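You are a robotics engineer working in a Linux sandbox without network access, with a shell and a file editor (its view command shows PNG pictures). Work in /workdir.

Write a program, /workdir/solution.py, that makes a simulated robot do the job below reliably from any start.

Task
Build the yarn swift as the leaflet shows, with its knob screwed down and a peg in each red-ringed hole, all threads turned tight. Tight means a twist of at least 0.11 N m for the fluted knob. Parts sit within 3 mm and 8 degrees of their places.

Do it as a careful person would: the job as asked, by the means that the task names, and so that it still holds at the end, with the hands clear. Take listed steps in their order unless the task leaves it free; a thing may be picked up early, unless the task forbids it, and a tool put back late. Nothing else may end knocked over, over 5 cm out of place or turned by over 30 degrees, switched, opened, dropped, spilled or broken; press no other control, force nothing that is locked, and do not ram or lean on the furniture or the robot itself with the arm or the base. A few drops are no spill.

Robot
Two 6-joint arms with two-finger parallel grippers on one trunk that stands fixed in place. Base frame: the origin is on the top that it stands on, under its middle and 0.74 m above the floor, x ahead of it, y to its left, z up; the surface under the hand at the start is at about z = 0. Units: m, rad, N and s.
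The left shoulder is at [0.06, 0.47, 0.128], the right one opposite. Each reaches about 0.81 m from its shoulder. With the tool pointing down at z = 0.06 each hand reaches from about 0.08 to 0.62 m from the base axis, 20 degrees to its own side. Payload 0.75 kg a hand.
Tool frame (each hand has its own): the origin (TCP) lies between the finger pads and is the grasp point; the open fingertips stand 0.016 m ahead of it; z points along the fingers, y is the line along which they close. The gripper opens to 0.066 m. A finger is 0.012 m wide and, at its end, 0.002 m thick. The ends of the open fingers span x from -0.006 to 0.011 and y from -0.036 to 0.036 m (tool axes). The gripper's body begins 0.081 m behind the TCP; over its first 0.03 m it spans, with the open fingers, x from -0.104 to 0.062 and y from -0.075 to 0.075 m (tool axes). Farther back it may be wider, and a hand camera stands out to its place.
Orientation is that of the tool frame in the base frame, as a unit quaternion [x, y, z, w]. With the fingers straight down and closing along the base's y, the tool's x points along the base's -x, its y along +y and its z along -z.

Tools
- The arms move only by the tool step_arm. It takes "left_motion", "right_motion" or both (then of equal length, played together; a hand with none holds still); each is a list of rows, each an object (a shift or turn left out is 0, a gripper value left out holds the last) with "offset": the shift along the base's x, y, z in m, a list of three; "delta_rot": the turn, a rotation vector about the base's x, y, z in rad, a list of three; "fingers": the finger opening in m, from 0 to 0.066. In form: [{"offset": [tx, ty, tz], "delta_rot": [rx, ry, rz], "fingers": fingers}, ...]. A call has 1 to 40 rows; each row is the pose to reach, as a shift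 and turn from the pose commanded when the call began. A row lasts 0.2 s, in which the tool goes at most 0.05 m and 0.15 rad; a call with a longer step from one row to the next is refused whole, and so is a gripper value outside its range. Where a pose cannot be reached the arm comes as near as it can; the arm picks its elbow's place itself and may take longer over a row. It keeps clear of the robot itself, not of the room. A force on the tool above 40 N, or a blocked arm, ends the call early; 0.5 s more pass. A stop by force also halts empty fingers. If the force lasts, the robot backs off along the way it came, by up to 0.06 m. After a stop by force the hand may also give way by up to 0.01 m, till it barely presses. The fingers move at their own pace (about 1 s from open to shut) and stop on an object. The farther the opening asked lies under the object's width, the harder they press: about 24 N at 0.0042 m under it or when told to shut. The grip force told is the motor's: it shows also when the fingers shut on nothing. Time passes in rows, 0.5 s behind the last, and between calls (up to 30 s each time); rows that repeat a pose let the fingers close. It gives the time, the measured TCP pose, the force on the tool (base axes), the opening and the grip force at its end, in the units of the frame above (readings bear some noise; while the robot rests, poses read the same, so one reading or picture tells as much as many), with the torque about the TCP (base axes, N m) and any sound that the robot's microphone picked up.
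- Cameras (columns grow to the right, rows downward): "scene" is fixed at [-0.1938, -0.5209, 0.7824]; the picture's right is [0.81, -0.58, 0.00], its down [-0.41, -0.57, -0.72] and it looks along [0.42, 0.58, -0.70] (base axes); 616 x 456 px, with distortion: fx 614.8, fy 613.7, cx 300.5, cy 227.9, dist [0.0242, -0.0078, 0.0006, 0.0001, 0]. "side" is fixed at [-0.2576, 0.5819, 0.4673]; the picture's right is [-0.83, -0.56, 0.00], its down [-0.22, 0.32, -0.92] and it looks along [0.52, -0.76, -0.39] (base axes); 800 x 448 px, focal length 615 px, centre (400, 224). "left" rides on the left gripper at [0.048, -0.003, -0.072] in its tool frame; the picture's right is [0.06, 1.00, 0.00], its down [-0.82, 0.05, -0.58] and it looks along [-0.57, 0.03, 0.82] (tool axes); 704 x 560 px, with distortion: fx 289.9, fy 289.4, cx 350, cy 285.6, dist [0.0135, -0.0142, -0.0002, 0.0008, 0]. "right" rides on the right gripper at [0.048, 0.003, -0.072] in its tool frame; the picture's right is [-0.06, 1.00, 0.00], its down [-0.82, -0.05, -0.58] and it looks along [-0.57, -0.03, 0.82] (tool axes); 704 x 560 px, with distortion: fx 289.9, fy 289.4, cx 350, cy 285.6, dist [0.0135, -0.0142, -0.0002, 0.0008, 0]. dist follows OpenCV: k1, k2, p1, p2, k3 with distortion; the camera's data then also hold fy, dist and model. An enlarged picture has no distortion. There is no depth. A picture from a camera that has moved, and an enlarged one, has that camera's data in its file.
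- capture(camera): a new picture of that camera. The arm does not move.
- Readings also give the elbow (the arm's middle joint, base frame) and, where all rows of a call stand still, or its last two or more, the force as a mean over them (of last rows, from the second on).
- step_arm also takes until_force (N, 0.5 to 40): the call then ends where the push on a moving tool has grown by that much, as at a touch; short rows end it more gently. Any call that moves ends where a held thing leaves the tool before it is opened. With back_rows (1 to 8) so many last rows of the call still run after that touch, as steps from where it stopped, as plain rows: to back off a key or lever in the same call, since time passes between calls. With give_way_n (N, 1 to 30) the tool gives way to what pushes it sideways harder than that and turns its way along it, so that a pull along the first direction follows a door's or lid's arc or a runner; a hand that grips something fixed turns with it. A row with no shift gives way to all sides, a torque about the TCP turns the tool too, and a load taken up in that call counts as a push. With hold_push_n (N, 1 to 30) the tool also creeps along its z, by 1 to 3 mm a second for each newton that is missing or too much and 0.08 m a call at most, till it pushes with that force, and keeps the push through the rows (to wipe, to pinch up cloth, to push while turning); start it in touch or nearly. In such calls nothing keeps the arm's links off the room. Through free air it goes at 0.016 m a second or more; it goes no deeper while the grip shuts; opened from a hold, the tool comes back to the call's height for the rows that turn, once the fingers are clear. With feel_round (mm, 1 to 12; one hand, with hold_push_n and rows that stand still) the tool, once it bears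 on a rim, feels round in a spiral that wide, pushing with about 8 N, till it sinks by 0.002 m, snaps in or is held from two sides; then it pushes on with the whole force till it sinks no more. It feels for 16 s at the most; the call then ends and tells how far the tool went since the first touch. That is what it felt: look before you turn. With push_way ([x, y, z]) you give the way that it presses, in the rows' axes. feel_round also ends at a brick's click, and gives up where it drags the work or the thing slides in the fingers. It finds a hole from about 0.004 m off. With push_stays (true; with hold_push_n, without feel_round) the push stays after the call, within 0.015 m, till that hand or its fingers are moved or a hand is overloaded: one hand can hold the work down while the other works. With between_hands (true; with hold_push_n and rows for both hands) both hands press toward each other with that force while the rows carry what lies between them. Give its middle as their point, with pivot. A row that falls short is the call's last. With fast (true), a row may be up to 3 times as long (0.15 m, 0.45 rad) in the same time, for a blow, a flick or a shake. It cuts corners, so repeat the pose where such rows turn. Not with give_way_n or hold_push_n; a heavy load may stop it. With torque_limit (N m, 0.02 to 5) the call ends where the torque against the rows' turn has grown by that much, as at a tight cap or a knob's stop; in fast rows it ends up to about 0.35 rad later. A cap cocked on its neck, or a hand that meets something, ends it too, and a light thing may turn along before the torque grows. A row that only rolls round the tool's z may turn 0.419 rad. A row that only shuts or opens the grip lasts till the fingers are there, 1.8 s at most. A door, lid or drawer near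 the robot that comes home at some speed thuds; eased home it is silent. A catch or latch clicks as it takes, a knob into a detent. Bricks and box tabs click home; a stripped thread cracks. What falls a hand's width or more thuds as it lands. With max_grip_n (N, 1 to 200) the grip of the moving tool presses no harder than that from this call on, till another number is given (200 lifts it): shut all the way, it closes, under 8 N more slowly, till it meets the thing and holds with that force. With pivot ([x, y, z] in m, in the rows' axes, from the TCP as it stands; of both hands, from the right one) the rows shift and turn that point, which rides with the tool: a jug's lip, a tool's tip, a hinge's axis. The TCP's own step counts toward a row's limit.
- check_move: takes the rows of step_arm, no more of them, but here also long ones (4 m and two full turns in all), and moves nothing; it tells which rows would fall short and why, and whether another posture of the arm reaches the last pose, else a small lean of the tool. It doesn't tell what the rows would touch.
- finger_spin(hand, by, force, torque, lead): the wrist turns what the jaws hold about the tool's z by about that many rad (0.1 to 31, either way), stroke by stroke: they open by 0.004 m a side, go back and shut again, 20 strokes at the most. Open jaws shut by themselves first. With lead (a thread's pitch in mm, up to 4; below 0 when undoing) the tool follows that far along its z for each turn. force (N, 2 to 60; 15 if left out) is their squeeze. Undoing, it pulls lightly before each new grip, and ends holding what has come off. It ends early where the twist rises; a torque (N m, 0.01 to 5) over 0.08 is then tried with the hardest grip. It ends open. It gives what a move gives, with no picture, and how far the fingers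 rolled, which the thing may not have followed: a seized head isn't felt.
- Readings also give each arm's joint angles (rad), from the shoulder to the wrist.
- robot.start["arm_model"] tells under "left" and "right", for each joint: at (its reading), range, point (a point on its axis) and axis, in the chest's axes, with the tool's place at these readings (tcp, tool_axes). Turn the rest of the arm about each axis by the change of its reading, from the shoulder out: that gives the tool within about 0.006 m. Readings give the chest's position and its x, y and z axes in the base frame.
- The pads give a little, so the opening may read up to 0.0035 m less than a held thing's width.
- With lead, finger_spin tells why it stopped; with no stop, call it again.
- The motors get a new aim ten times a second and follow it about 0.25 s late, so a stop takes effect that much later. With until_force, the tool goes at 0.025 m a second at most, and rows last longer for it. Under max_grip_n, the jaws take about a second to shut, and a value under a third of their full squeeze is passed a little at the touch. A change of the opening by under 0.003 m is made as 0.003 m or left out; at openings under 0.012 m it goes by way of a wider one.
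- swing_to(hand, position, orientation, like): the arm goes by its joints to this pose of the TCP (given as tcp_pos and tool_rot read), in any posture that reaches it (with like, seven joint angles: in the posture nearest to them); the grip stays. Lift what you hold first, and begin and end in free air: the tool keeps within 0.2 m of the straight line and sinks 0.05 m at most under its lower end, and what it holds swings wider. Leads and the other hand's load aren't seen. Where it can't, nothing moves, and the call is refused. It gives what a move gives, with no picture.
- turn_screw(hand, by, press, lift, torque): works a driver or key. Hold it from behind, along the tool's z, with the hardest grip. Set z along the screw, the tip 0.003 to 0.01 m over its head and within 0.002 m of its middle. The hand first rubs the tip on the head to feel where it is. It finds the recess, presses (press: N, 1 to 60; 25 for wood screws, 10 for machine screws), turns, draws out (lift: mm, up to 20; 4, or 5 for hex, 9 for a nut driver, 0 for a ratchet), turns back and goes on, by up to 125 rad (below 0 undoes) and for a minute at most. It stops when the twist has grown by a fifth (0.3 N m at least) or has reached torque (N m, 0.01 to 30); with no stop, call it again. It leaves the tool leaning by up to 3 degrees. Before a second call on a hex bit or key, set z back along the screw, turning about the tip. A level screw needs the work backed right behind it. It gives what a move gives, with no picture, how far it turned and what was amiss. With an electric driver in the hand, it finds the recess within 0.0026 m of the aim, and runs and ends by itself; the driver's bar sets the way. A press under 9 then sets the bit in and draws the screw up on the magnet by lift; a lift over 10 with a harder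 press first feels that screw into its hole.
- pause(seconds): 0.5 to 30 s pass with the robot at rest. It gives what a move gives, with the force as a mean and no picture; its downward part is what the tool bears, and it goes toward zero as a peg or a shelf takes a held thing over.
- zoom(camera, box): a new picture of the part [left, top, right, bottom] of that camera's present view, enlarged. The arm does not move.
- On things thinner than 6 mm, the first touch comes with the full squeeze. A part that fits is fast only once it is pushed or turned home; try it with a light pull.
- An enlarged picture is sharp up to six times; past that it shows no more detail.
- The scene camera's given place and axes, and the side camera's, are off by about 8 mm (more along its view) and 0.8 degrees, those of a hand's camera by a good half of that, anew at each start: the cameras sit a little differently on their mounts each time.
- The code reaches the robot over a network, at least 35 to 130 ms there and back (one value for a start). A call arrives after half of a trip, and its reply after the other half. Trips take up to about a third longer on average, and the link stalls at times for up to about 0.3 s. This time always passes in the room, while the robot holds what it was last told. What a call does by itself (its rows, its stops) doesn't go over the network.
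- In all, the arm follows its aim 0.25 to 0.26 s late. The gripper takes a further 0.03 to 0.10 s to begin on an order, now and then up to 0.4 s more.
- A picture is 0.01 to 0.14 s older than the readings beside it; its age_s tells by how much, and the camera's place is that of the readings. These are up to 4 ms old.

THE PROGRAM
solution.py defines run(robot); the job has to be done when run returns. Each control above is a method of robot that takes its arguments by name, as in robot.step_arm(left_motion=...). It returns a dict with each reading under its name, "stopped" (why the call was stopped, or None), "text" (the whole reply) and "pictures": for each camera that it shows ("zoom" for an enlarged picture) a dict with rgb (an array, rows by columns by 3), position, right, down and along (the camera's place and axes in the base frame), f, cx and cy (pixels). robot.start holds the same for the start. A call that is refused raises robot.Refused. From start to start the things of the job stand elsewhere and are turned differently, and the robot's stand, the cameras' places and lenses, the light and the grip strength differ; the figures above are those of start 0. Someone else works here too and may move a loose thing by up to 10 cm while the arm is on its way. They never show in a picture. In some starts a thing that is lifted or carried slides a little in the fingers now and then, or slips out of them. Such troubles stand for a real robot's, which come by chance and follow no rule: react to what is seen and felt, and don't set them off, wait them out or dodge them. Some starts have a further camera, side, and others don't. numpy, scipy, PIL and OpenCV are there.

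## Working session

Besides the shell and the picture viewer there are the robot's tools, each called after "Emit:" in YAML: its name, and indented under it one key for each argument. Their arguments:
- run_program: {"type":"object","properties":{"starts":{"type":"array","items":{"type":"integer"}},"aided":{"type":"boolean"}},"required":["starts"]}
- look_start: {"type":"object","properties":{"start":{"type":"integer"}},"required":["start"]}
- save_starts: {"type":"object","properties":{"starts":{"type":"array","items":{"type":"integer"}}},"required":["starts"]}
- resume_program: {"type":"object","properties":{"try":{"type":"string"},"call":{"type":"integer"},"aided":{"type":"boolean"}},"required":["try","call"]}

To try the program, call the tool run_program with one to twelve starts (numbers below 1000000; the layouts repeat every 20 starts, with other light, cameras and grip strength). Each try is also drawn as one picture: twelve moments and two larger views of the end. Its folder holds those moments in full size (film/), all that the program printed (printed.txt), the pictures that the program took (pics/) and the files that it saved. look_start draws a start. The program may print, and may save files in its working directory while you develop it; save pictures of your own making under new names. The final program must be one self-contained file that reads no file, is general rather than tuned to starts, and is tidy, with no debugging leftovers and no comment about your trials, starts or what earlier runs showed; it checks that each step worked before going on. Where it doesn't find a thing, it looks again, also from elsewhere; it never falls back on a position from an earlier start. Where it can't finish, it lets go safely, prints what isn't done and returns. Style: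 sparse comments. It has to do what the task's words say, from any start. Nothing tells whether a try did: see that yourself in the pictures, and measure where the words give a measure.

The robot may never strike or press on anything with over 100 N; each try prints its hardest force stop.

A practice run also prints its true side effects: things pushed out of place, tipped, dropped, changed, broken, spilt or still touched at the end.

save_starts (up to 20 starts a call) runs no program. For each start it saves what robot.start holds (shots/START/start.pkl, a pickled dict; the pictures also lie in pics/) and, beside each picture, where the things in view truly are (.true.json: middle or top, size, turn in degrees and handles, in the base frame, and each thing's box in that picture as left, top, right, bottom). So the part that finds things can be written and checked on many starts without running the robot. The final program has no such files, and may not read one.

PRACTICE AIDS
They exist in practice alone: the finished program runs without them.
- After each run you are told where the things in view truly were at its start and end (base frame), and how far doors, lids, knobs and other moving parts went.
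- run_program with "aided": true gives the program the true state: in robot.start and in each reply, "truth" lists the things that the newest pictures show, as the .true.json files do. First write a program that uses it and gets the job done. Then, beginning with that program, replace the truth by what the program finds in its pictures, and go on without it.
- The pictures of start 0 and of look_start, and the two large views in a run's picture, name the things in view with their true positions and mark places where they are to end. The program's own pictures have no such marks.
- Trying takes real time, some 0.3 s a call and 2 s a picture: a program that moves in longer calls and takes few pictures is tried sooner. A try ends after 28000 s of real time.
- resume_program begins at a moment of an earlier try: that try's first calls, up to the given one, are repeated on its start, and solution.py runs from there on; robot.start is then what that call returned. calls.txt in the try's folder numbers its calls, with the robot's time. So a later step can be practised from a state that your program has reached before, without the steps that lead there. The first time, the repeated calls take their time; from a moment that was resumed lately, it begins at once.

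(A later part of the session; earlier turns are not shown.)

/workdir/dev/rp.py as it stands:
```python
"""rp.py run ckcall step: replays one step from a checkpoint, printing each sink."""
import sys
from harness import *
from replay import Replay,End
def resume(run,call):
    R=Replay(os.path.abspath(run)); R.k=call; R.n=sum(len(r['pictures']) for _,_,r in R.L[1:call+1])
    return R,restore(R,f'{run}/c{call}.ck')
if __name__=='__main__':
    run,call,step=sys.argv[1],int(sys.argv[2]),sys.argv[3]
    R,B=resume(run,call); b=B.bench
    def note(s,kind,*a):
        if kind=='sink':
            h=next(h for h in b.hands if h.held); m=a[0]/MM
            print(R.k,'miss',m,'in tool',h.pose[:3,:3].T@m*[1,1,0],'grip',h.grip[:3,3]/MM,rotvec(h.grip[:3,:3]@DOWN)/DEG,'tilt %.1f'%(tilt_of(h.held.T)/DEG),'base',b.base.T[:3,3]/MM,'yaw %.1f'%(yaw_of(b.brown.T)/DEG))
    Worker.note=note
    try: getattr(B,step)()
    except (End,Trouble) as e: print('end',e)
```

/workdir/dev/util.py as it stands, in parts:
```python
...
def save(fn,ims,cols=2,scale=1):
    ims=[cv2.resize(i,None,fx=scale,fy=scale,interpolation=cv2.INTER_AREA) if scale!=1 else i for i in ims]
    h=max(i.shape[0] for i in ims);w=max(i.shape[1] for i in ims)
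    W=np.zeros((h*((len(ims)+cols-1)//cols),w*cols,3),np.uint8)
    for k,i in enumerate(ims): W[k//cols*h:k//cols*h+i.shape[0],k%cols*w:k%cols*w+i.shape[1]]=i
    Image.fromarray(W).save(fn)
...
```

Emit:
run_program:
  starts: [3073,3061,3062,3063,3064,3065,3066,3067,3068,3069,3070,3071]

```text
start 3073: the program ran to its end; ended at 858 s after 413 calls; force stops 0; side effects: none; picture: runs/065_start3073/film.png
truly, at the start (base frame, m): swift base middle [0.346, -0.023, 0.044], turned 7.0 degrees; thick bearing washer middle [0.412, 0.146, 0.013], turned -151.0 degrees; brown swift arm middle [0.235, 0.0, 0.017], turned -90.0 degrees; pale swift arm middle [0.475, 0.0, 0.017], turned -90.0 degrees; skein peg middle [0.395, -0.23, 0.063], turned -90.0 degrees; skein peg middle [0.395, 0.23, 0.063], turned -90.0 degrees; skein peg middle [0.305, -0.23, 0.063], turned -90.0 degrees; skein peg middle [0.305, 0.23, 0.063], turned -90.0 degrees; fluted knob middle [0.359, -0.145, 0.02], turned 158.0 degrees; green felt board middle [0.36, 0.0, 0.013], turned -90.0 degrees; swift leaflet middle [0.63, -0.02, 0.133], turned -90.0 degrees
truly, at the end (base frame, m): swift base middle [0.344, -0.026, 0.044], turned 4.0 degrees; thick bearing washer middle [0.344, -0.026, 0.047], turned -173.0 degrees; brown swift arm middle [0.344, -0.027, 0.059], turned -50.0 degrees; pale swift arm middle [0.344, -0.027, 0.059], turned -140.0 degrees; skein peg middle [0.247, -0.107, 0.103], turned -71.0 degrees; skein peg middle [0.264, 0.069, 0.105], turned -120.0 degrees; skein peg middle [0.425, -0.122, 0.105], turned -90.0 degrees; skein peg middle [0.439, 0.053, 0.107], turned -69.0 degrees; fluted knob middle [0.344, -0.026, 0.079], turned 156.0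 degrees
washer l c5 t10 @16: <slid [1, 0, 4] [0, -2, 0] L7> 33 25 12 6 1 r-0 r-0
brown r c8 t10 @48: 25 21 17 r1 r0
pale r c2 t20 @79: <slid [2, 0, 4] [-1, 4, 0] L30> 17 11 9 r-1 r-1 TURN30
knob r c4 t0 @118: grip [ 0.5 -0.1] 0 10 k8.1 k7.6 k6.3 k5.6 k4.2 k3.3 k2.1 ~18 ~15 ~20 ~20 ~17 ~18 ~41
peg l c1 t20 @231: 14 12 10 5 1 r-0 r0
peg r c0 t10 @276: 13 13 11 7 2 0 r0 r-0
peg r c0 t0 @326: 11 7 2 0 r0 r0
peg l c0 t0 @352: 13 13 12 12 10 7 0 r-1 r0 inspect 
left: 0 calls 414

start 3061: the program ran to its end; ended at 853 s after 409 calls; force stops 0; side effects: none; picture: runs/065_start3061/film.png
truly, at the start (base frame, m): swift base middle [0.35, 0.05, 0.044], turned -90.0 degrees; thick bearing washer middle [0.367, 0.236, 0.013], turned 152.0 degrees; brown swift arm middle [0.206, 0.037, 0.017], turned -102.0 degrees; pale swift arm middle [0.475, 0.05, 0.017], turned -90.0 degrees; skein peg middle [0.395, -0.18, 0.063], turned -90.0 degrees; skein peg middle [0.395, 0.28, 0.063], turned -90.0 degrees; skein peg middle [0.305, -0.18, 0.063], turned -90.0 degrees; skein peg middle [0.305, 0.28, 0.063], turned -90.0 degrees; fluted knob middle [0.411, -0.11, 0.02], turned 135.0 degrees; green felt board middle [0.36, 0.05, 0.013], turned -90.0 degrees; swift leaflet middle [0.63, 0.05, 0.133], turned -90.0 degrees
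truly, at the end (base frame, m): swift base middle [0.349, 0.05, 0.044], turned -90.0 degrees; thick bearing washer middle [0.349, 0.05, 0.047], turned -10.0 degrees; brown swift arm middle [0.35, 0.051, 0.059], turned -105.0 degrees; pale swift arm middle [0.35, 0.051, 0.059], turned -15.0 degrees; skein peg middle [0.318, -0.07, 0.105], turned -57.0 degrees; skein peg middle [0.381, 0.171, 0.105], turned -104.0 degrees; skein peg middle [0.23, 0.083, 0.107], turned -61.0 degrees; skein peg middle [0.472, 0.018, 0.103], turned -102.0 degrees; fluted knob middle [0.349, 0.05, 0.079], turned 100.0 degrees
washer l c6 t10 @21: 33 22 10 5 1 r-0 r-0
brown l c3 t0 @50: 25 20 17 r0 r0
pale l c2 t10 @74: 18 15 10 8 r8 r-1 r-0
knob r c2 t10 @105: 17 5 1 1
knob l c5 t0 @127: grip [-2.3  0.3] 1 8 k8.1 k7.5 k6.1 k5.0 k4.0 k3.0 k2.0 ~19 ~19 ~15 ~19 ~20 ~41
peg l c2 t30 @232: 13 10 6 1 r-3 r0
peg r c1 t20 @273: 15 14 14 13 10 5 2 1 r-2 r0
peg r c0 t0 @330: 13 10 6 2 -0 r-1 r-0
peg l c0 t0 @359: 13 13 11 4 1 r-0 r0 inspect 
left: 0 calls 410

start 3062: the program ran to its end; ended at 720 s after 355 calls; force stops 0; side effects: none; picture: runs/065_start3062/film.png
truly, at the start (base frame, m): swift base middle [0.35, 0.0, 0.044], turned -90.0 degrees; thick bearing washer middle [0.345, 0.183, 0.013], turned -17.0 degrees; brown swift arm middle [0.235, 0.0, 0.017], turned -90.0 degrees; pale swift arm middle [0.475, 0.0, 0.017], turned -90.0 degrees; skein peg middle [0.395, -0.23, 0.063], turned -90.0 degrees; skein peg middle [0.395, 0.23, 0.063], turned -90.0 degrees; skein peg middle [0.305, -0.23, 0.063], turned -90.0 degrees; skein peg middle [0.305, 0.23, 0.063], turned -90.0 degrees; fluted knob middle [0.39, -0.108, 0.02], turned -112.0 degrees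; green felt board middle [0.36, 0.0, 0.013], turned -90.0 degrees; swift leaflet middle [0.63, 0.0, 0.133], turned -90.0 degrees
truly, at the end (base frame, m): swift base middle [0.35, 0.0, 0.044], turned -90.0 degrees; thick bearing washer middle [0.35, 0.0, 0.047], turned -111.0 degrees; brown swift arm middle [0.35, -0.001, 0.059], turned -105.0 degrees; pale swift arm middle [0.351, -0.001, 0.059], turned -14.0 degrees; skein peg middle [0.319, -0.122, 0.105], turned -61.0 degrees; skein peg middle [0.231, 0.03, 0.107], turned -120.0 degrees; skein peg middle [0.472, -0.033, 0.103], turned -90.0 degrees; skein peg middle [0.382, 0.12, 0.105], turned -90.0 degrees; fluted knob middle [0.35, 0.0, 0.079], turned -90.0 degrees
washer l c6 t20 @16: 35 32 20 8 3 1 r-0 r-0
brown r c4 t0 @48: 24 19 18 17 r-0 r-0
pale l c2 t20 @88: 17 11 8 r-1 r-0
knob r c6 t0 @117: grip [ 1.  -0.1] 1 9 k8.6 k7.9 k6.6 k6.0 k4.8 k3.6 k2.8 ~22 ~22
peg r c1 t30 @215: 13 13 11 4 3 r0 r0
peg l c0 t0 @263: 14 12 8 5 1 r0 r0
peg l c0 t0 @296: 10 5 0 r-0 r0
peg r c0 t0 @321: 13 9 5 0 r-0 r-0 inspect 
left: 0 calls 356

start 3063: the program ran to its end; ended at 746 s after 349 calls; force stops 0; side effects: none; picture: runs/065_start3063/film.png
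truly, at the start (base frame, m): swift base middle [0.342, 0.068, 0.044], turned -90.0 degrees; thick bearing washer middle [0.372, 0.255, 0.013], turned -96.0 degrees; brown swift arm middle [0.184, -0.056, 0.017], turned -79.0 degrees; pale swift arm middle [0.467, 0.069, 0.017], turned -90.0 degrees; skein peg middle [0.387, -0.162, 0.063], turned -90.0 degrees; skein peg middle [0.386, 0.298, 0.063], turned -90.0 degrees; skein peg middle [0.297, -0.162, 0.063], turned -90.0 degrees; skein peg middle [0.296, 0.298, 0.063], turned -90.0 degrees; fluted knob middle [0.379, -0.112, 0.02], turned 172.0 degrees; green felt board middle [0.352, 0.068, 0.013], turned -90.0 degrees; swift leaflet middle [0.63, 0.05, 0.133], turned -90.0 degrees
truly, at the end (base frame, m): swift base middle [0.343, 0.074, 0.044], turned -101.0 degrees; thick bearing washer middle [0.343, 0.075, 0.047], turned 57.0 degrees; brown swift arm middle [0.343, 0.075, 0.059], turned -116.0 degrees; pale swift arm middle [0.342, 0.075, 0.059], turned -26.0 degrees; skein peg middle [0.288, -0.038, 0.105], turned -76.0 degrees; skein peg middle [0.398, 0.187, 0.105], turned -105.0 degrees; skein peg middle [0.229, 0.129, 0.103], turned -61.0 degrees; skein peg middle [0.455, 0.021, 0.107], turned -105.0 degrees; fluted knob middle [0.343, 0.074, 0.079], turned -125.0 degrees
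washer l c6 t10 @21: 32 21 10 4 1 r-0 r-0
brown l c4 t0 @52: 25 21 17 r0 r-0
pale l c1 t10 @80: 17 13 8 r-1 r-0
knob r c3 t20 @106: 15 3 0
knob l c4 t0 @126: grip [1.7 0.2] 1 9 k8.0 k7.1 k6.2 k5.1 k4.0 k3.0 k2.2 ~17 ~12 ~14 ~18 ~19 ~19 ~34
peg r c1 t30 @221: 12 10 <slid [3, 0, -1] [0, 3, 0] L70> 3 0 r0 r1
peg l c1 t30 @263: 13 7 3 -0 r-0 r0
peg l c0 t0 @291: 11 7 1 r-0 r0
peg r c0 t0 @314: 10 7 2 0 r0 r-0 inspect 
left: 0 calls 350

start 3064: the program ran to its end; ended at 943 s after 440 calls; force stops 0; side effects: none; picture: runs/065_start3064/film.png
truly, at the start (base frame, m): swift base middle [0.325, 0.074, 0.044], turned -88.0 degrees; thick bearing washer middle [0.254, 0.188, 0.013], turned 165.0 degrees; brown swift arm middle [0.236, -0.251, 0.008], turned 175.0 degrees; pale swift arm middle [0.242, -0.056, 0.017], turned -3.0 degrees; skein peg middle [0.292, -0.171, 0.063], turned -90.0 degrees; skein peg middle [0.291, 0.289, 0.063], turned -90.0 degrees; skein peg middle [0.202, -0.171, 0.063], turned -90.0 degrees; skein peg middle [0.201, 0.289, 0.063], turned -90.0 degrees; fluted knob middle [0.244, -0.132, 0.02], turned 98.0 degrees; green felt board middle [0.257, 0.059, 0.013], turned -90.0 degrees; swift leaflet middle [0.53, 0.05, 0.133], turned -90.0 degrees
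truly, at the end (base frame, m): swift base middle [0.283, 0.073, 0.044], turned -84.0 degrees; thick bearing washer middle [0.283, 0.073, 0.047], turned 149.0 degrees; brown swift arm middle [0.283, 0.073, 0.059], turned -166.0 degrees; pale swift arm middle [0.283, 0.074, 0.059], turned -76.0 degrees; skein peg middle [0.313, -0.048, 0.105], turned -75.0 degrees; skein peg middle [0.253, 0.195, 0.105], turned -120.0 degrees; skein peg middle [0.162, 0.044, 0.105], turned -76.0 degrees; skein peg middle [0.404, 0.103, 0.105], turned -91.0 degrees; fluted knob middle [0.283, 0.073, 0.079], turned 172.0 degrees
{bro F0.36 [257, -260, 0]} {kno F0.50 [91, -250, 0]} {bro F0.60 [245, -249, 11]} {bro r0.48 [257, -265, 0]} {bro r0.48 [255, -257, 9]} draw [-40.   0.   0.]
washer l c4 t0 @41: 33 22 10 5 1 r-0 r-0
brown r c4 t0 @70: 15 3 -0
brown r c13 t20 @91: 25 23 17 r-0 r-0
pale l c2 t10 @120: 17 12 9 r0 r0
knob r c0 t0 @148: ![the knob is not where it was L52] {kno F0.36 [117, 20, 67]} {kno F0.76 [246, -129, 9]}
knob r c1 t20 @162: 15 4 0
knob l c3 t0 @181: <slid [-4, 0, -1] [0, 1, 0] L65> grip [-5.2 -0. ] 0 13 7 2 0 ![the knob sits askew in the fingers L70]
knob l c3 t0 @209: grip [-0.   0.2] 0 9 k7.8 k6.8 k6.0 k4.9 k4.0 k2.9 k1.9 ~24 ~33
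peg r c0 t10 @296: 13 14 10 6 1 r-0 r0
peg l c0 t0 @335: 10 8 3 0 r-0 r0
peg r c0 t0 @362: 10 5 0 r0 r-0
peg l c0 t0 @390: 13 12 14 10 6 0 r-0 r0 inspect 
left: 0 calls 441

start 3065: the program ran to its end; ended at 691 s after 336 calls; force stops 0; side effects: none; picture: runs/065_start3065/film.png
truly, at the start (base frame, m): swift base middle [0.35, 0.05, 0.044], turned -90.0 degrees; thick bearing washer middle [0.394, 0.221, 0.013], turned 37.0 degrees; brown swift arm middle [0.248, 0.244, 0.017], turned -89.0 degrees; pale swift arm middle [0.475, 0.05, 0.017], turned -90.0 degrees; skein peg middle [0.395, -0.18, 0.063], turned -90.0 degrees; skein peg middle [0.395, 0.28, 0.063], turned -90.0 degrees; skein peg middle [0.305, -0.18, 0.063], turned -90.0 degrees; skein peg middle [0.305, 0.28, 0.063], turned -90.0 degrees; fluted knob middle [0.378, -0.118, 0.02], turned -70.0 degrees; green felt board middle [0.36, 0.05, 0.013], turned -90.0 degrees; swift leaflet middle [0.63, 0.05, 0.133], turned -90.0 degrees
truly, at the end (base frame, m): swift base middle [0.349, 0.05, 0.044], turned -90.0 degrees; thick bearing washer middle [0.349, 0.051, 0.047], turned -113.0 degrees; brown swift arm middle [0.349, 0.05, 0.059], turned -105.0 degrees; pale swift arm middle [0.35, 0.05, 0.059], turned -15.0 degrees; skein peg middle [0.316, -0.071, 0.105], turned -62.0 degrees; skein peg middle [0.383, 0.171, 0.105], turned -104.0 degrees; skein peg middle [0.23, 0.083, 0.107], turned -61.0 degrees; skein peg middle [0.471, 0.016, 0.103], turned -107.0 degrees; fluted knob middle [0.349, 0.05, 0.079], turned 50.0 degrees
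washer l c5 t10 @17: 33 21 9 4 1 r-0 r-0
brown l c3 t0 @47: 24 20 17 r-0 r-0
pale l c2 t10 @71: 17 12 8 r-1 r0
knob r c2 t0 @98: 15 4 -0
knob l c5 t0 @121: <slid [-3, 0, -1] [0, 0, 0] L47> grip [-3.3 -0.1] 0 9 k8.6 k7.6 k6.6 k5.5 k4.6 k3.9 k2.6 k1.6 ~12 ~12 ~15 ~13 ~17 ~14 ~18 ~19 ~19 ~15 ~13 ~27
peg l c1 t30 @223: 12 6 2 1 r-1 r0
peg r c1 t20 @251: 11 6 4 r1 r0
peg r c0 t0 @279: 12 6 2 -0 r-0 r-0
peg l c0 t0 @305: 11 5 0 r-0 r0 inspect 
left: 0 calls 337

start 3066: the program ran to its end; ended at 787 s after 370 calls; force stops 0; side effects: none; picture: runs/065_start3066/film.png
truly, at the start (base frame, m): swift base middle [0.3, 0.05, 0.044], turned -90.0 degrees; thick bearing washer middle [0.349, 0.221, 0.013], turned 142.0 degrees; brown swift arm middle [0.144, 0.007, 0.017], turned -70.0 degrees; pale swift arm middle [0.425, 0.05, 0.017], turned -90.0 degrees; skein peg middle [0.345, -0.18, 0.063], turned -90.0 degrees; skein peg middle [0.345, 0.28, 0.063], turned -90.0 degrees; skein peg middle [0.255, -0.18, 0.063], turned -90.0 degrees; skein peg middle [0.255, 0.28, 0.063], turned -90.0 degrees; fluted knob middle [0.374, -0.079, 0.02], turned 12.0 degrees; green felt board middle [0.31, 0.05, 0.013], turned -90.0 degrees; swift leaflet middle [0.581, 0.047, 0.133], turned -90.0 degrees; blue felt board middle [0.4, -0.216, -0.151], turned -90.0 degrees
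truly, at the end (base frame, m): swift base middle [0.3, 0.051, 0.044], turned -91.0 degrees; thick bearing washer middle [0.299, 0.051, 0.047], turned -24.0 degrees; brown swift arm middle [0.299, 0.051, 0.059], turned -91.0 degrees; pale swift arm middle [0.299, 0.051, 0.059], turned -1.0 degrees; skein peg middle [0.174, 0.053, 0.105], turned -60.0 degrees; skein peg middle [0.424, 0.049, 0.105], turned -105.0 degrees; skein peg middle [0.297, -0.074, 0.105], turned -89.0 degrees; skein peg middle [0.302, 0.177, 0.105], turned -90.0 degrees; fluted knob middle [0.3, 0.051, 0.079], turned 82.0 degrees
washer l c5 t10 @16: 32 22 9 5 1 r0 r-0
brown l c3 t0 @47: 27 27 26 22 17 r0 r0
pale l c1 t10 @79: 17 12 9 r-1 r-1
knob r c1 t0 @104: 15 3 -0
knob l c4 t0 @124: <slid [-4, 0, 0] [0, -1, 0] L50> grip [-4.1  0.1] 2 14 3 -0 ![the knob sits askew in the fingers L55]
knob l c3 t0 @151: grip [-0.2  0.2] 1 9 k8.3 k7.3 k6.2 k5.5 k4.3 k3.3 k2.2 ~16 ~19 ~16 ~16 ~18 ~18 ~26
peg l c1 t20 @248: 11 6 2 0 r-0 r0
peg r c0 t10 @278: 14 8 4 1 r1 r0
peg l c0 t0 @311: 11 5 1 r0 r0
peg r c0 t0 @336: 13 10 4 -0 r0 r0 inspect 
left: 0 calls 371

start 3067: the program ran to its end; ended at 817 s after 370 calls; force stops 0; side effects: none; picture: runs/065_start3067/film.png
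truly, at the start (base frame, m): swift base middle [0.35, 0.05, 0.044], turned -90.0 degrees; thick bearing washer middle [0.368, 0.216, 0.013], turned -143.0 degrees; brown swift arm middle [0.219, -0.117, 0.017], turned 88.0 degrees; pale swift arm middle [0.474, -0.093, 0.017], turned -95.0 degrees; skein peg middle [0.395, -0.18, 0.063], turned -90.0 degrees; skein peg middle [0.395, 0.28, 0.063], turned -90.0 degrees; skein peg middle [0.305, -0.18, 0.063], turned -90.0 degrees; skein peg middle [0.305, 0.28, 0.063], turned -90.0 degrees; fluted knob middle [0.407, -0.075, 0.02], turned 100.0 degrees; green felt board middle [0.36, 0.05, 0.013], turned -90.0 degrees; swift leaflet middle [0.63, 0.05, 0.133], turned -90.0 degrees
truly, at the end (base frame, m): swift base middle [0.348, 0.052, 0.044], turned -92.0 degrees; thick bearing washer middle [0.349, 0.052, 0.047], turned -143.0 degrees; brown swift arm middle [0.348, 0.052, 0.059], turned -124.0 degrees; pale swift arm middle [0.348, 0.052, 0.059], turned -33.0 degrees; skein peg middle [0.278, -0.052, 0.105], turned -75.0 degrees; skein peg middle [0.244, 0.12, 0.105], turned -119.0 degrees; skein peg middle [0.453, -0.017, 0.105], turned -89.0 degrees; skein peg middle [0.419, 0.155, 0.105], turned -103.0 degrees; fluted knob middle [0.348, 0.052, 0.079], turned 98.0 degrees
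{pal F0.53 [478, -105, 9]}
washer l c4 t0 @17: 35 33 20 10 4 -0 r-0 r-0
brown l c7 t10 @50: 26 23 18 16 r0 r0
pale r c5 t10 @77: 10 10 r0 r0 TURN30
knob r c1 t0 @115: 16 4 0
knob l c3 t0 @136: grip [2.2 0.3] 1 9 <slid [-3, 0, 0] [0, 1, 0] L55> k8.6 k7.6 k6.5 k5.5 k4.4 k3.5 k2.4 ~12 ~17 ~16 ~20 ~18 ~14 ~25
peg r c1 t30 @245: 11 5 4 r-0 r0
peg l c0 t0 @281: 10 5 2 2 r1 r1
peg l c0 t0 @311: 13 11 6 0 r-0 r0
peg r c0 t0 @337: 12 10 5 -1 r-1 r-0 inspect 
left: 0 calls 371

start 3068: the program ran to its end; ended at 731 s after 357 calls; force stops 0; side effects: none; picture: runs/065_start3068/film.png
truly, at the start (base frame, m): swift base middle [0.246, 0.028, 0.044], turned 104.0 degrees; thick bearing washer middle [0.248, 0.26, 0.013], turned -105.0 degrees; brown swift arm middle [0.135, 0.05, 0.017], turned -90.0 degrees; pale swift arm middle [0.375, 0.05, 0.017], turned -90.0 degrees; skein peg middle [0.295, -0.18, 0.063], turned -90.0 degrees; skein peg middle [0.295, 0.28, 0.063], turned -90.0 degrees; skein peg middle [0.205, -0.18, 0.063], turned -90.0 degrees; skein peg middle [0.205, 0.28, 0.063], turned -90.0 degrees; fluted knob middle [0.25, -0.1, 0.02], turned -90.0 degrees; swift leaflet middle [0.53, 0.05, 0.133], turned -90.0 degrees; green felt board middle [0.26, 0.05, 0.013], turned -90.0 degrees
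truly, at the end (base frame, m): swift base middle [0.245, 0.025, 0.044], turned 103.0 degrees; thick bearing washer middle [0.245, 0.025, 0.047], turned 11.0 degrees; brown swift arm middle [0.245, 0.026, 0.059], turned -119.0 degrees; pale swift arm middle [0.245, 0.026, 0.059], turned -30.0 degrees; skein peg middle [0.184, -0.084, 0.105], turned -61.0 degrees; skein peg middle [0.136, 0.089, 0.103], turned -135.0 degrees; skein peg middle [0.352, -0.037, 0.107], turned -85.0 degrees; skein peg middle [0.305, 0.135, 0.105], turned -90.0 degrees; fluted knob middle [0.245, 0.025, 0.079], turned -35.0 degrees
washer l c7 t0 @23: 33 25 9 4 1 r-0 r0
brown l c7 t0 @53: 25 22 17 r0 r0
pale l c1 t10 @79: 16 11 8 r-1 r-0 TURN-15
knob r c7 t0 @118: grip [0.  0.1] 0 9 k8.1 k7.3 k6.5 k5.4 k4.9 k3.3 k2.4 ~18 ~14 ~15 ~21
peg r c0 t10 @219: 11 8 2 0 r0 r0
peg l c0 t0 @246: 14 14 14 4 6 2 1 r1 r0
peg r c0 t0 @301: 11 7 1 r-0 r0
peg l c0 t0 @326: 11 6 1 r-0 r0 inspect 
left: 0 calls 358

start 3069: the program ran to its end; ended at 715 s after 345 calls; force stops 0; side effects: none; picture: runs/065_start3069/film.png
truly, at the start (base frame, m): swift base middle [0.35, 0.05, 0.044], turned -90.0 degrees; thick bearing washer middle [0.41, 0.155, 0.013], turned -175.0 degrees; brown swift arm middle [0.204, -0.019, 0.017], turned 93.0 degrees; pale swift arm middle [0.475, 0.05, 0.017], turned -90.0 degrees; skein peg middle [0.395, -0.18, 0.063], turned -90.0 degrees; skein peg middle [0.395, 0.28, 0.063], turned -90.0 degrees; skein peg middle [0.305, -0.18, 0.063], turned -90.0 degrees; skein peg middle [0.305, 0.28, 0.063], turned -90.0 degrees; fluted knob middle [0.414, -0.079, 0.02], turned 161.0 degrees; green felt board middle [0.36, 0.05, 0.013], turned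 -90.0 degrees; swift leaflet middle [0.635, 0.058, 0.133], turned -90.0 degrees
truly, at the end (base frame, m): swift base middle [0.349, 0.051, 0.044], turned -90.0 degrees; thick bearing washer middle [0.349, 0.051, 0.047], turned -159.0 degrees; brown swift arm middle [0.35, 0.051, 0.059], turned 75.0 degrees; pale swift arm middle [0.35, 0.05, 0.059], turned -14.0 degrees; skein peg middle [0.317, -0.07, 0.105], turned -76.0 degrees; skein peg middle [0.472, 0.019, 0.103], turned -105.0 degrees; skein peg middle [0.23, 0.081, 0.107], turned -61.0 degrees; skein peg middle [0.383, 0.171, 0.105], turned -90.0 degrees; fluted knob middle [0.349, 0.051, 0.079], turned 163.0 degrees
washer l c4 t0 @17: 34 32 20 8 4 1 r-0 r-0
brown l c2 t0 @49: 25 21 17 r0 r0
pale l c2 t10 @74: 17 14 9 r-0 r-0
knob r c1 t0 @102: <slid [3, 0, 1] [0, -1, 0] L41> 16 5 0
knob l c5 t0 @123: grip [0.2 0.1] 0 10 k7.7 k7.0 k5.8 k4.7 k3.7 k2.7 k1.7 ~9 ~14 ~17 ~17 ~9 ~14 ~22
peg l c1 t30 @224: 11 6 1 r-0 r0
peg r c1 t20 @254: 11 5 1 r-4 r0
peg l c0 t0 @283: 10 5 2 0 r0 r0
peg r c0 t0 @311: 11 6 2 -0 r-0 r-0 inspect 
left: 0 calls 346

start 3070: the program ran to its end; ended at 638 s after 311 calls; force stops 0; side effects: none; picture: runs/065_start3070/film.png
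truly, at the start (base frame, m): swift base middle [0.3, -0.05, 0.044], turned -90.0 degrees; thick bearing washer middle [0.351, 0.05, 0.013], turned 85.0 degrees; brown swift arm middle [0.132, -0.043, 0.014], turned -84.0 degrees; pale swift arm middle [0.425, -0.05, 0.017], turned -90.0 degrees; skein peg middle [0.345, -0.28, 0.063], turned -90.0 degrees; skein peg middle [0.345, 0.18, 0.063], turned -90.0 degrees; skein peg middle [0.255, -0.28, 0.063], turned -90.0 degrees; skein peg middle [0.255, 0.18, 0.063], turned -90.0 degrees; fluted knob middle [0.316, -0.172, 0.02], turned -80.0 degrees; green felt board middle [0.31, -0.05, 0.013], turned -90.0 degrees; swift leaflet middle [0.58, -0.05, 0.133], turned -90.0 degrees
truly, at the end (base frame, m): swift base middle [0.3, -0.05, 0.044], turned -90.0 degrees; thick bearing washer middle [0.3, -0.05, 0.047], turned 99.0 degrees; brown swift arm middle [0.3, -0.05, 0.059], turned -106.0 degrees; pale swift arm middle [0.3, -0.05, 0.059], turned 164.0 degrees; skein peg middle [0.265, -0.17, 0.105], turned -61.0 degrees; skein peg middle [0.179, -0.015, 0.105], turned -121.0 degrees; skein peg middle [0.42, -0.085, 0.105], turned -112.0 degrees; skein peg middle [0.334, 0.07, 0.105], turned -90.0 degrees; fluted knob middle [0.3, -0.05, 0.079], turned -8.0 degrees
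washer l c5 t10 @17: 33 21 8 4 2 r-0 r-0
brown r c4 t0 @46: 24 19 17 r-0 r0
pale r c2 t10 @73: 17 12 9 r-1 r-1
knob r c4 t0 @101: grip [ 1.7 -0.1] 1 9 k8.4 k7.5 k6.4 k5.7 k4.5 k3.5 k2.4 ~15 ~17 ~17 ~18 ~16 ~21
peg r c0 t10 @193: 10 4 0 r0 r0
peg l c0 t10 @217: 11 7 4 0 r-0 r0
peg r c0 t0 @244: 12 12 10 6 -0 r-1 r-0
peg l c0 t0 @278: 10 7 1 r-1 r0 inspect 
left: 0 calls 312

start 3071: the program ran to its end; ended at 854 s after 459 calls; force stops 0; side effects: none; picture: runs/065_start3071/film.png
truly, at the start (base frame, m): swift base middle [0.35, -0.05, 0.044], turned -90.0 degrees; thick bearing washer middle [0.409, 0.063, 0.013], turned 101.0 degrees; brown swift arm middle [0.249, 0.259, 0.015], turned 94.0 degrees; pale swift arm middle [0.475, -0.05, 0.017], turned -90.0 degrees; skein peg middle [0.395, -0.28, 0.063], turned -90.0 degrees; skein peg middle [0.395, 0.18, 0.063], turned -90.0 degrees; skein peg middle [0.305, -0.28, 0.063], turned -90.0 degrees; skein peg middle [0.305, 0.18, 0.063], turned -90.0 degrees; fluted knob middle [0.468, -0.263, 0.02], turned -67.0 degrees; green felt board middle [0.36, -0.05, 0.013], turned -90.0 degrees; swift leaflet middle [0.632, -0.067, 0.133], turned -90.0 degrees
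truly, at the end (base frame, m): swift base middle [0.35, -0.05, 0.044], turned -90.0 degrees; thick bearing washer middle [0.35, -0.05, 0.047], turned 82.0 degrees; brown swift arm middle [0.349, -0.05, 0.059], turned 106.0 degrees; pale swift arm middle [0.349, -0.05, 0.059], turned -166.0 degrees; skein peg middle [0.383, -0.171, 0.105], turned -75.0 degrees; skein peg middle [0.316, 0.071, 0.105], turned -119.0 degrees; skein peg middle [0.471, -0.019, 0.105], turned -79.0 degrees; skein peg middle [0.228, -0.081, 0.105], turned -117.0 degrees; fluted knob middle [0.35, -0.05, 0.079], turned -17.0 degrees
washer l c5 t20 @16: 32 22 10 5 1 r-0 r-0
brown l c4 t10 @47: 24 21 16 r0 r0
pale r c2 t10 @73: 18 16 11 8 r-1 r-1
knob r c3 t0 @106: grip [-0.2 -0. ] 0 10 k8.0 k7.6 k6.4 k5.3 k4.3 k3.3 k2.1 ~18 ~16 ~21 ~18 ~20 ~17 ~19 ~24
peg r c1 t30 @202: 13 9 8 4 3 r0 r1
peg l c1 t20 @245: 13 13 13 13 13 13 10 8 4 -0 r-0 r0
peg l c0 t0 @304: 13 13 13 14 13 13 14 13 13 13 13 14 14 10 5 1 r-1 r0
peg r c0 t0 @427: 11 8 2 0 r0 r0 inspect 
left: 0 calls 460
```

```bash
cd /workdir/dev; ls ../runs/065_start3071/*.ck; python rp.py ../runs/065_start3071 304 fit_peg; grep -n "@3[0-4]" ../runs/065_start3071/looks.txt | head -30
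```

```text
../runs/065_start3071/c106.ck
../runs/065_start3071/c16.ck
../runs/065_start3071/c202.ck
../runs/065_start3071/c245.ck
../runs/065_start3071/c304.ck
../runs/065_start3071/c427.ck
../runs/065_start3071/c47.ck
../runs/065_start3071/c73.ck
320 miss [-0.1  0.3 12.9] in tool [ 0.3  0.1 -0. ] grip [ 3.  -0.3 82.7] [ 0.3 -0.   0.3] tilt 0.2 base [348.8 -51.7   9.2] yaw -76.1
322 miss [-0.1  0.6 12.8] in tool [ 0.6  0.2 -0. ] grip [ 3.1 -0.3 82.8] [0.3 0.  0.3] tilt 0.2 base [348.8 -51.8   9.2] yaw -76.2
341 miss [ 0.9 -0.6 13.3] in tool [-1.2  0.5 -0. ] grip [ 4.   0.2 82.9] [-0.1  1.3  0.3] tilt 0.0 base [348.8 -51.5   9.2] yaw -74.0
343 miss [ 1.2 -1.  13.7] in tool [-1.8  0.5 -0. ] grip [ 3.2  0.2 82.6] [-0.1  0.7  0.3] tilt 0.5 base [348.9 -51.4   9.2] yaw -73.7
350 miss [-0.3 -0.6 13.2] in tool [-0.6 -0.7 -0. ] grip [ 3.9  0.1 82.8] [-0.   1.2  0.3] tilt 0.3 base [348.8 -51.4   9.2] yaw -73.4
352 miss [-0.3 -0.7 13.2] in tool [-0.7 -0.7 -0. ] grip [ 3.9  0.1 82.7] [-0.   1.2  0.3] tilt 0.3 base [348.8 -51.4   9.2] yaw -73.3
364 miss [ 1.4 -0.3 13.8] in tool [-1.3  1.1 -0. ] grip [ 4.1  0.2 82.8] [-0.1  1.3  0.3] tilt 0.2 base [348.8 -51.3   9.2] yaw -73.0
370 miss [-0.   0.3 12.9] in tool [ 0.   0.1 -0. ] grip [ 3.8  0.  82.8] [0.  1.2 0.3] tilt 0.2 base [348.8 -51.3   9.2] yaw -73.2
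372 miss [-0.1  0.4 13.3] in tool [ 0.2  0.1 -0. ] grip [ 3.8  0.  82.6] [0.  1.  0.3] tilt 0.1 base [348.8 -51.4   9.2] yaw -73.3
382 miss [-0.6  0.2 13. ] in tool [ 0.2 -0.4 -0. ] grip [ 3.4 -0.1 82.8] [0.1 0.9 0.3] tilt 0.0 base [348.8 -51.3   9.2] yaw -72.6
384 miss [-0.7  0.6 12.8] in tool [ 0.6 -0.3 -0. ] grip [ 3.5 -0.1 82.8] [0.1 0.9 0.3] tilt 0.1 base [348.7 -51.3   9.2] yaw -72.6
404 miss [ 1.9  1.2 13.8] in tool [-0.1  2.3 -0. ] grip [ 3.5  0.1 82.7] [-0.   0.8  0.3] tilt 0.2 base [348.7 -51.1   9.3] yaw -73.5
411 miss [-1.  -0.6 13.6] in tool [-0.3 -1.2 -0. ] grip [ 3.2 -0.1 82.8] [0.1 0.7 0.3] tilt 0.3 base [348.8 -51.2   9.3] yaw -73.9
418 miss [-0.3  1.6 10. ] in tool [ 1.4  0.5 -0. ] grip [ 3.2 -0.1 82.6] [0.1 0.6 0.3] tilt 0.1 base [348.8 -51.4   9.3] yaw -74.6
420 miss [-0.3  1.4  5.3] in tool [ 1.3  0.5 -0. ] grip [ 3.1 -0.2 82.8] [0.1 0.6 0.3] tilt 0.1 base [348.7 -51.3   9.3] yaw -74.6
422 miss [-0.2  1.4  0.5] in tool [ 1.3  0.5 -0. ] grip [ 3.2 -0.1 82.8] [0.1 0.7 0.3] tilt 0.1 base [348.7 -51.4   9.3] yaw -74.7
9:look9 @32 l d=0.2mm 0.2deg boa:0.92/138 *bas:0.82/305 pal:0.92/97 ^was:1.00/83 kno:0.79/39 peg:0.75/56
10:look10 @34 l d=0.2mm 0.0deg boa:0.90/143 bas:0.87/292 pal:0.89/94 ^was:1.00/83 kno:0.82/38 peg:0.79/56
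88:look88 @301 l d=0.3mm 0.1deg boa:1.00/36 bas:0.88/83 bro:0.85/77 pal:0.88/132 kno:0.77/70 *peg:0.77/100
89:look89 @304 l d=0.5mm 0.1deg boa:0.97/93 bas:0.88/106 bro:0.97/73 pal:0.95/132 kno:0.72/60 *peg:0.78/79
90:look90 @306 l d=0.9mm 0.4deg boa:0.80/102 bas:0.88/51 bro:0.87/103 pal:1.00/37 *peg:0.76/59
91:look91 @308 l d=0.5mm 0.1deg boa:0.88/98 bas:0.86/49 bro:0.87/99 pal:1.00/24 *peg:0.83/66
92:look92 @313 l d=0.4mm 0.0deg boa:0.85/88 bas:0.85/27 bro:0.86/113 *^peg:0.73/86
93:look93 @315 l d=0.4mm 0.1deg boa:0.81/124 bas:0.91/53 *bro:0.73/81 pal:0.86/82 peg:0.90/31 ^peg:0.75/86
94:look94 @318 l d=0.2mm 0.0deg boa:0.84/123 bas:0.90/54 *bro:0.74/78 pal:0.81/80 peg:0.92/25 ^peg:0.76/86
95:look95 @320 l d=0.3mm 0.1deg boa:0.86/123 bas:0.88/55 bro:0.73/73 pal:0.89/82 peg:0.90/20 ^peg:0.73/87
96:look96 @322 l d=0.1mm 0.0deg boa:0.83/123 bas:0.85/55 bro:0.70/73 pal:0.90/80 peg:0.95/20 ^peg:0.75/86
97:look97 @329 l d=0.3mm 0.1deg boa:0.84/123 bas:0.85/55 *bro:0.82/83 pal:0.91/81 peg:0.90/20 ^peg:0.75/87
98:look98 @332 l d=0.3mm 0.0deg boa:0.83/122 bas:0.93/56 *bro:0.89/80 pal:0.90/77 peg:0.89/18 ^peg:0.73/87
99:look99 @339 l d=0.3mm 0.1deg boa:0.83/120 bas:0.88/56 *bro:0.75/80 pal:0.86/74 peg:0.82/17 ^peg:0.71/86
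100:look100 @341 l d=0.1mm 0.1deg boa:0.82/117 bas:0.86/56 bro:0.83/81 pal:0.91/75 ^peg:0.77/86
101:look101 @343 l d=0.3mm 0.0deg boa:0.84/117 bas:0.86/56 bro:0.91/82 pal:0.85/75 ^peg:0.80/86
102:look102 @346 l d=0.4mm 0.1deg boa:0.81/121 bas:0.80/56 *bro:0.76/74 pal:0.91/73 ^peg:0.75/85
103:look103 @348 l d=0.3mm 0.1deg boa:0.81/121 bas:0.88/57 *bro:0.76/77 pal:0.92/73 ^peg:0.80/86
```

```bash
cd /workdir/runs/065_start3071; python - <<'E'
from PIL import Image
ims=[Image.open('look%03d.jpg'%k) for k in (93,95,103,120)]
print(ims[0].size)
W,H=ims[0].size
out=Image.new('RGB',(1400,1100))
for i,im in enumerate(ims):
    out.paste(im.resize((700,550)),((i%2)*700,(i//2)*550))
out.save('/tmp/m.png')
E
```

```text
(704, 560)
```

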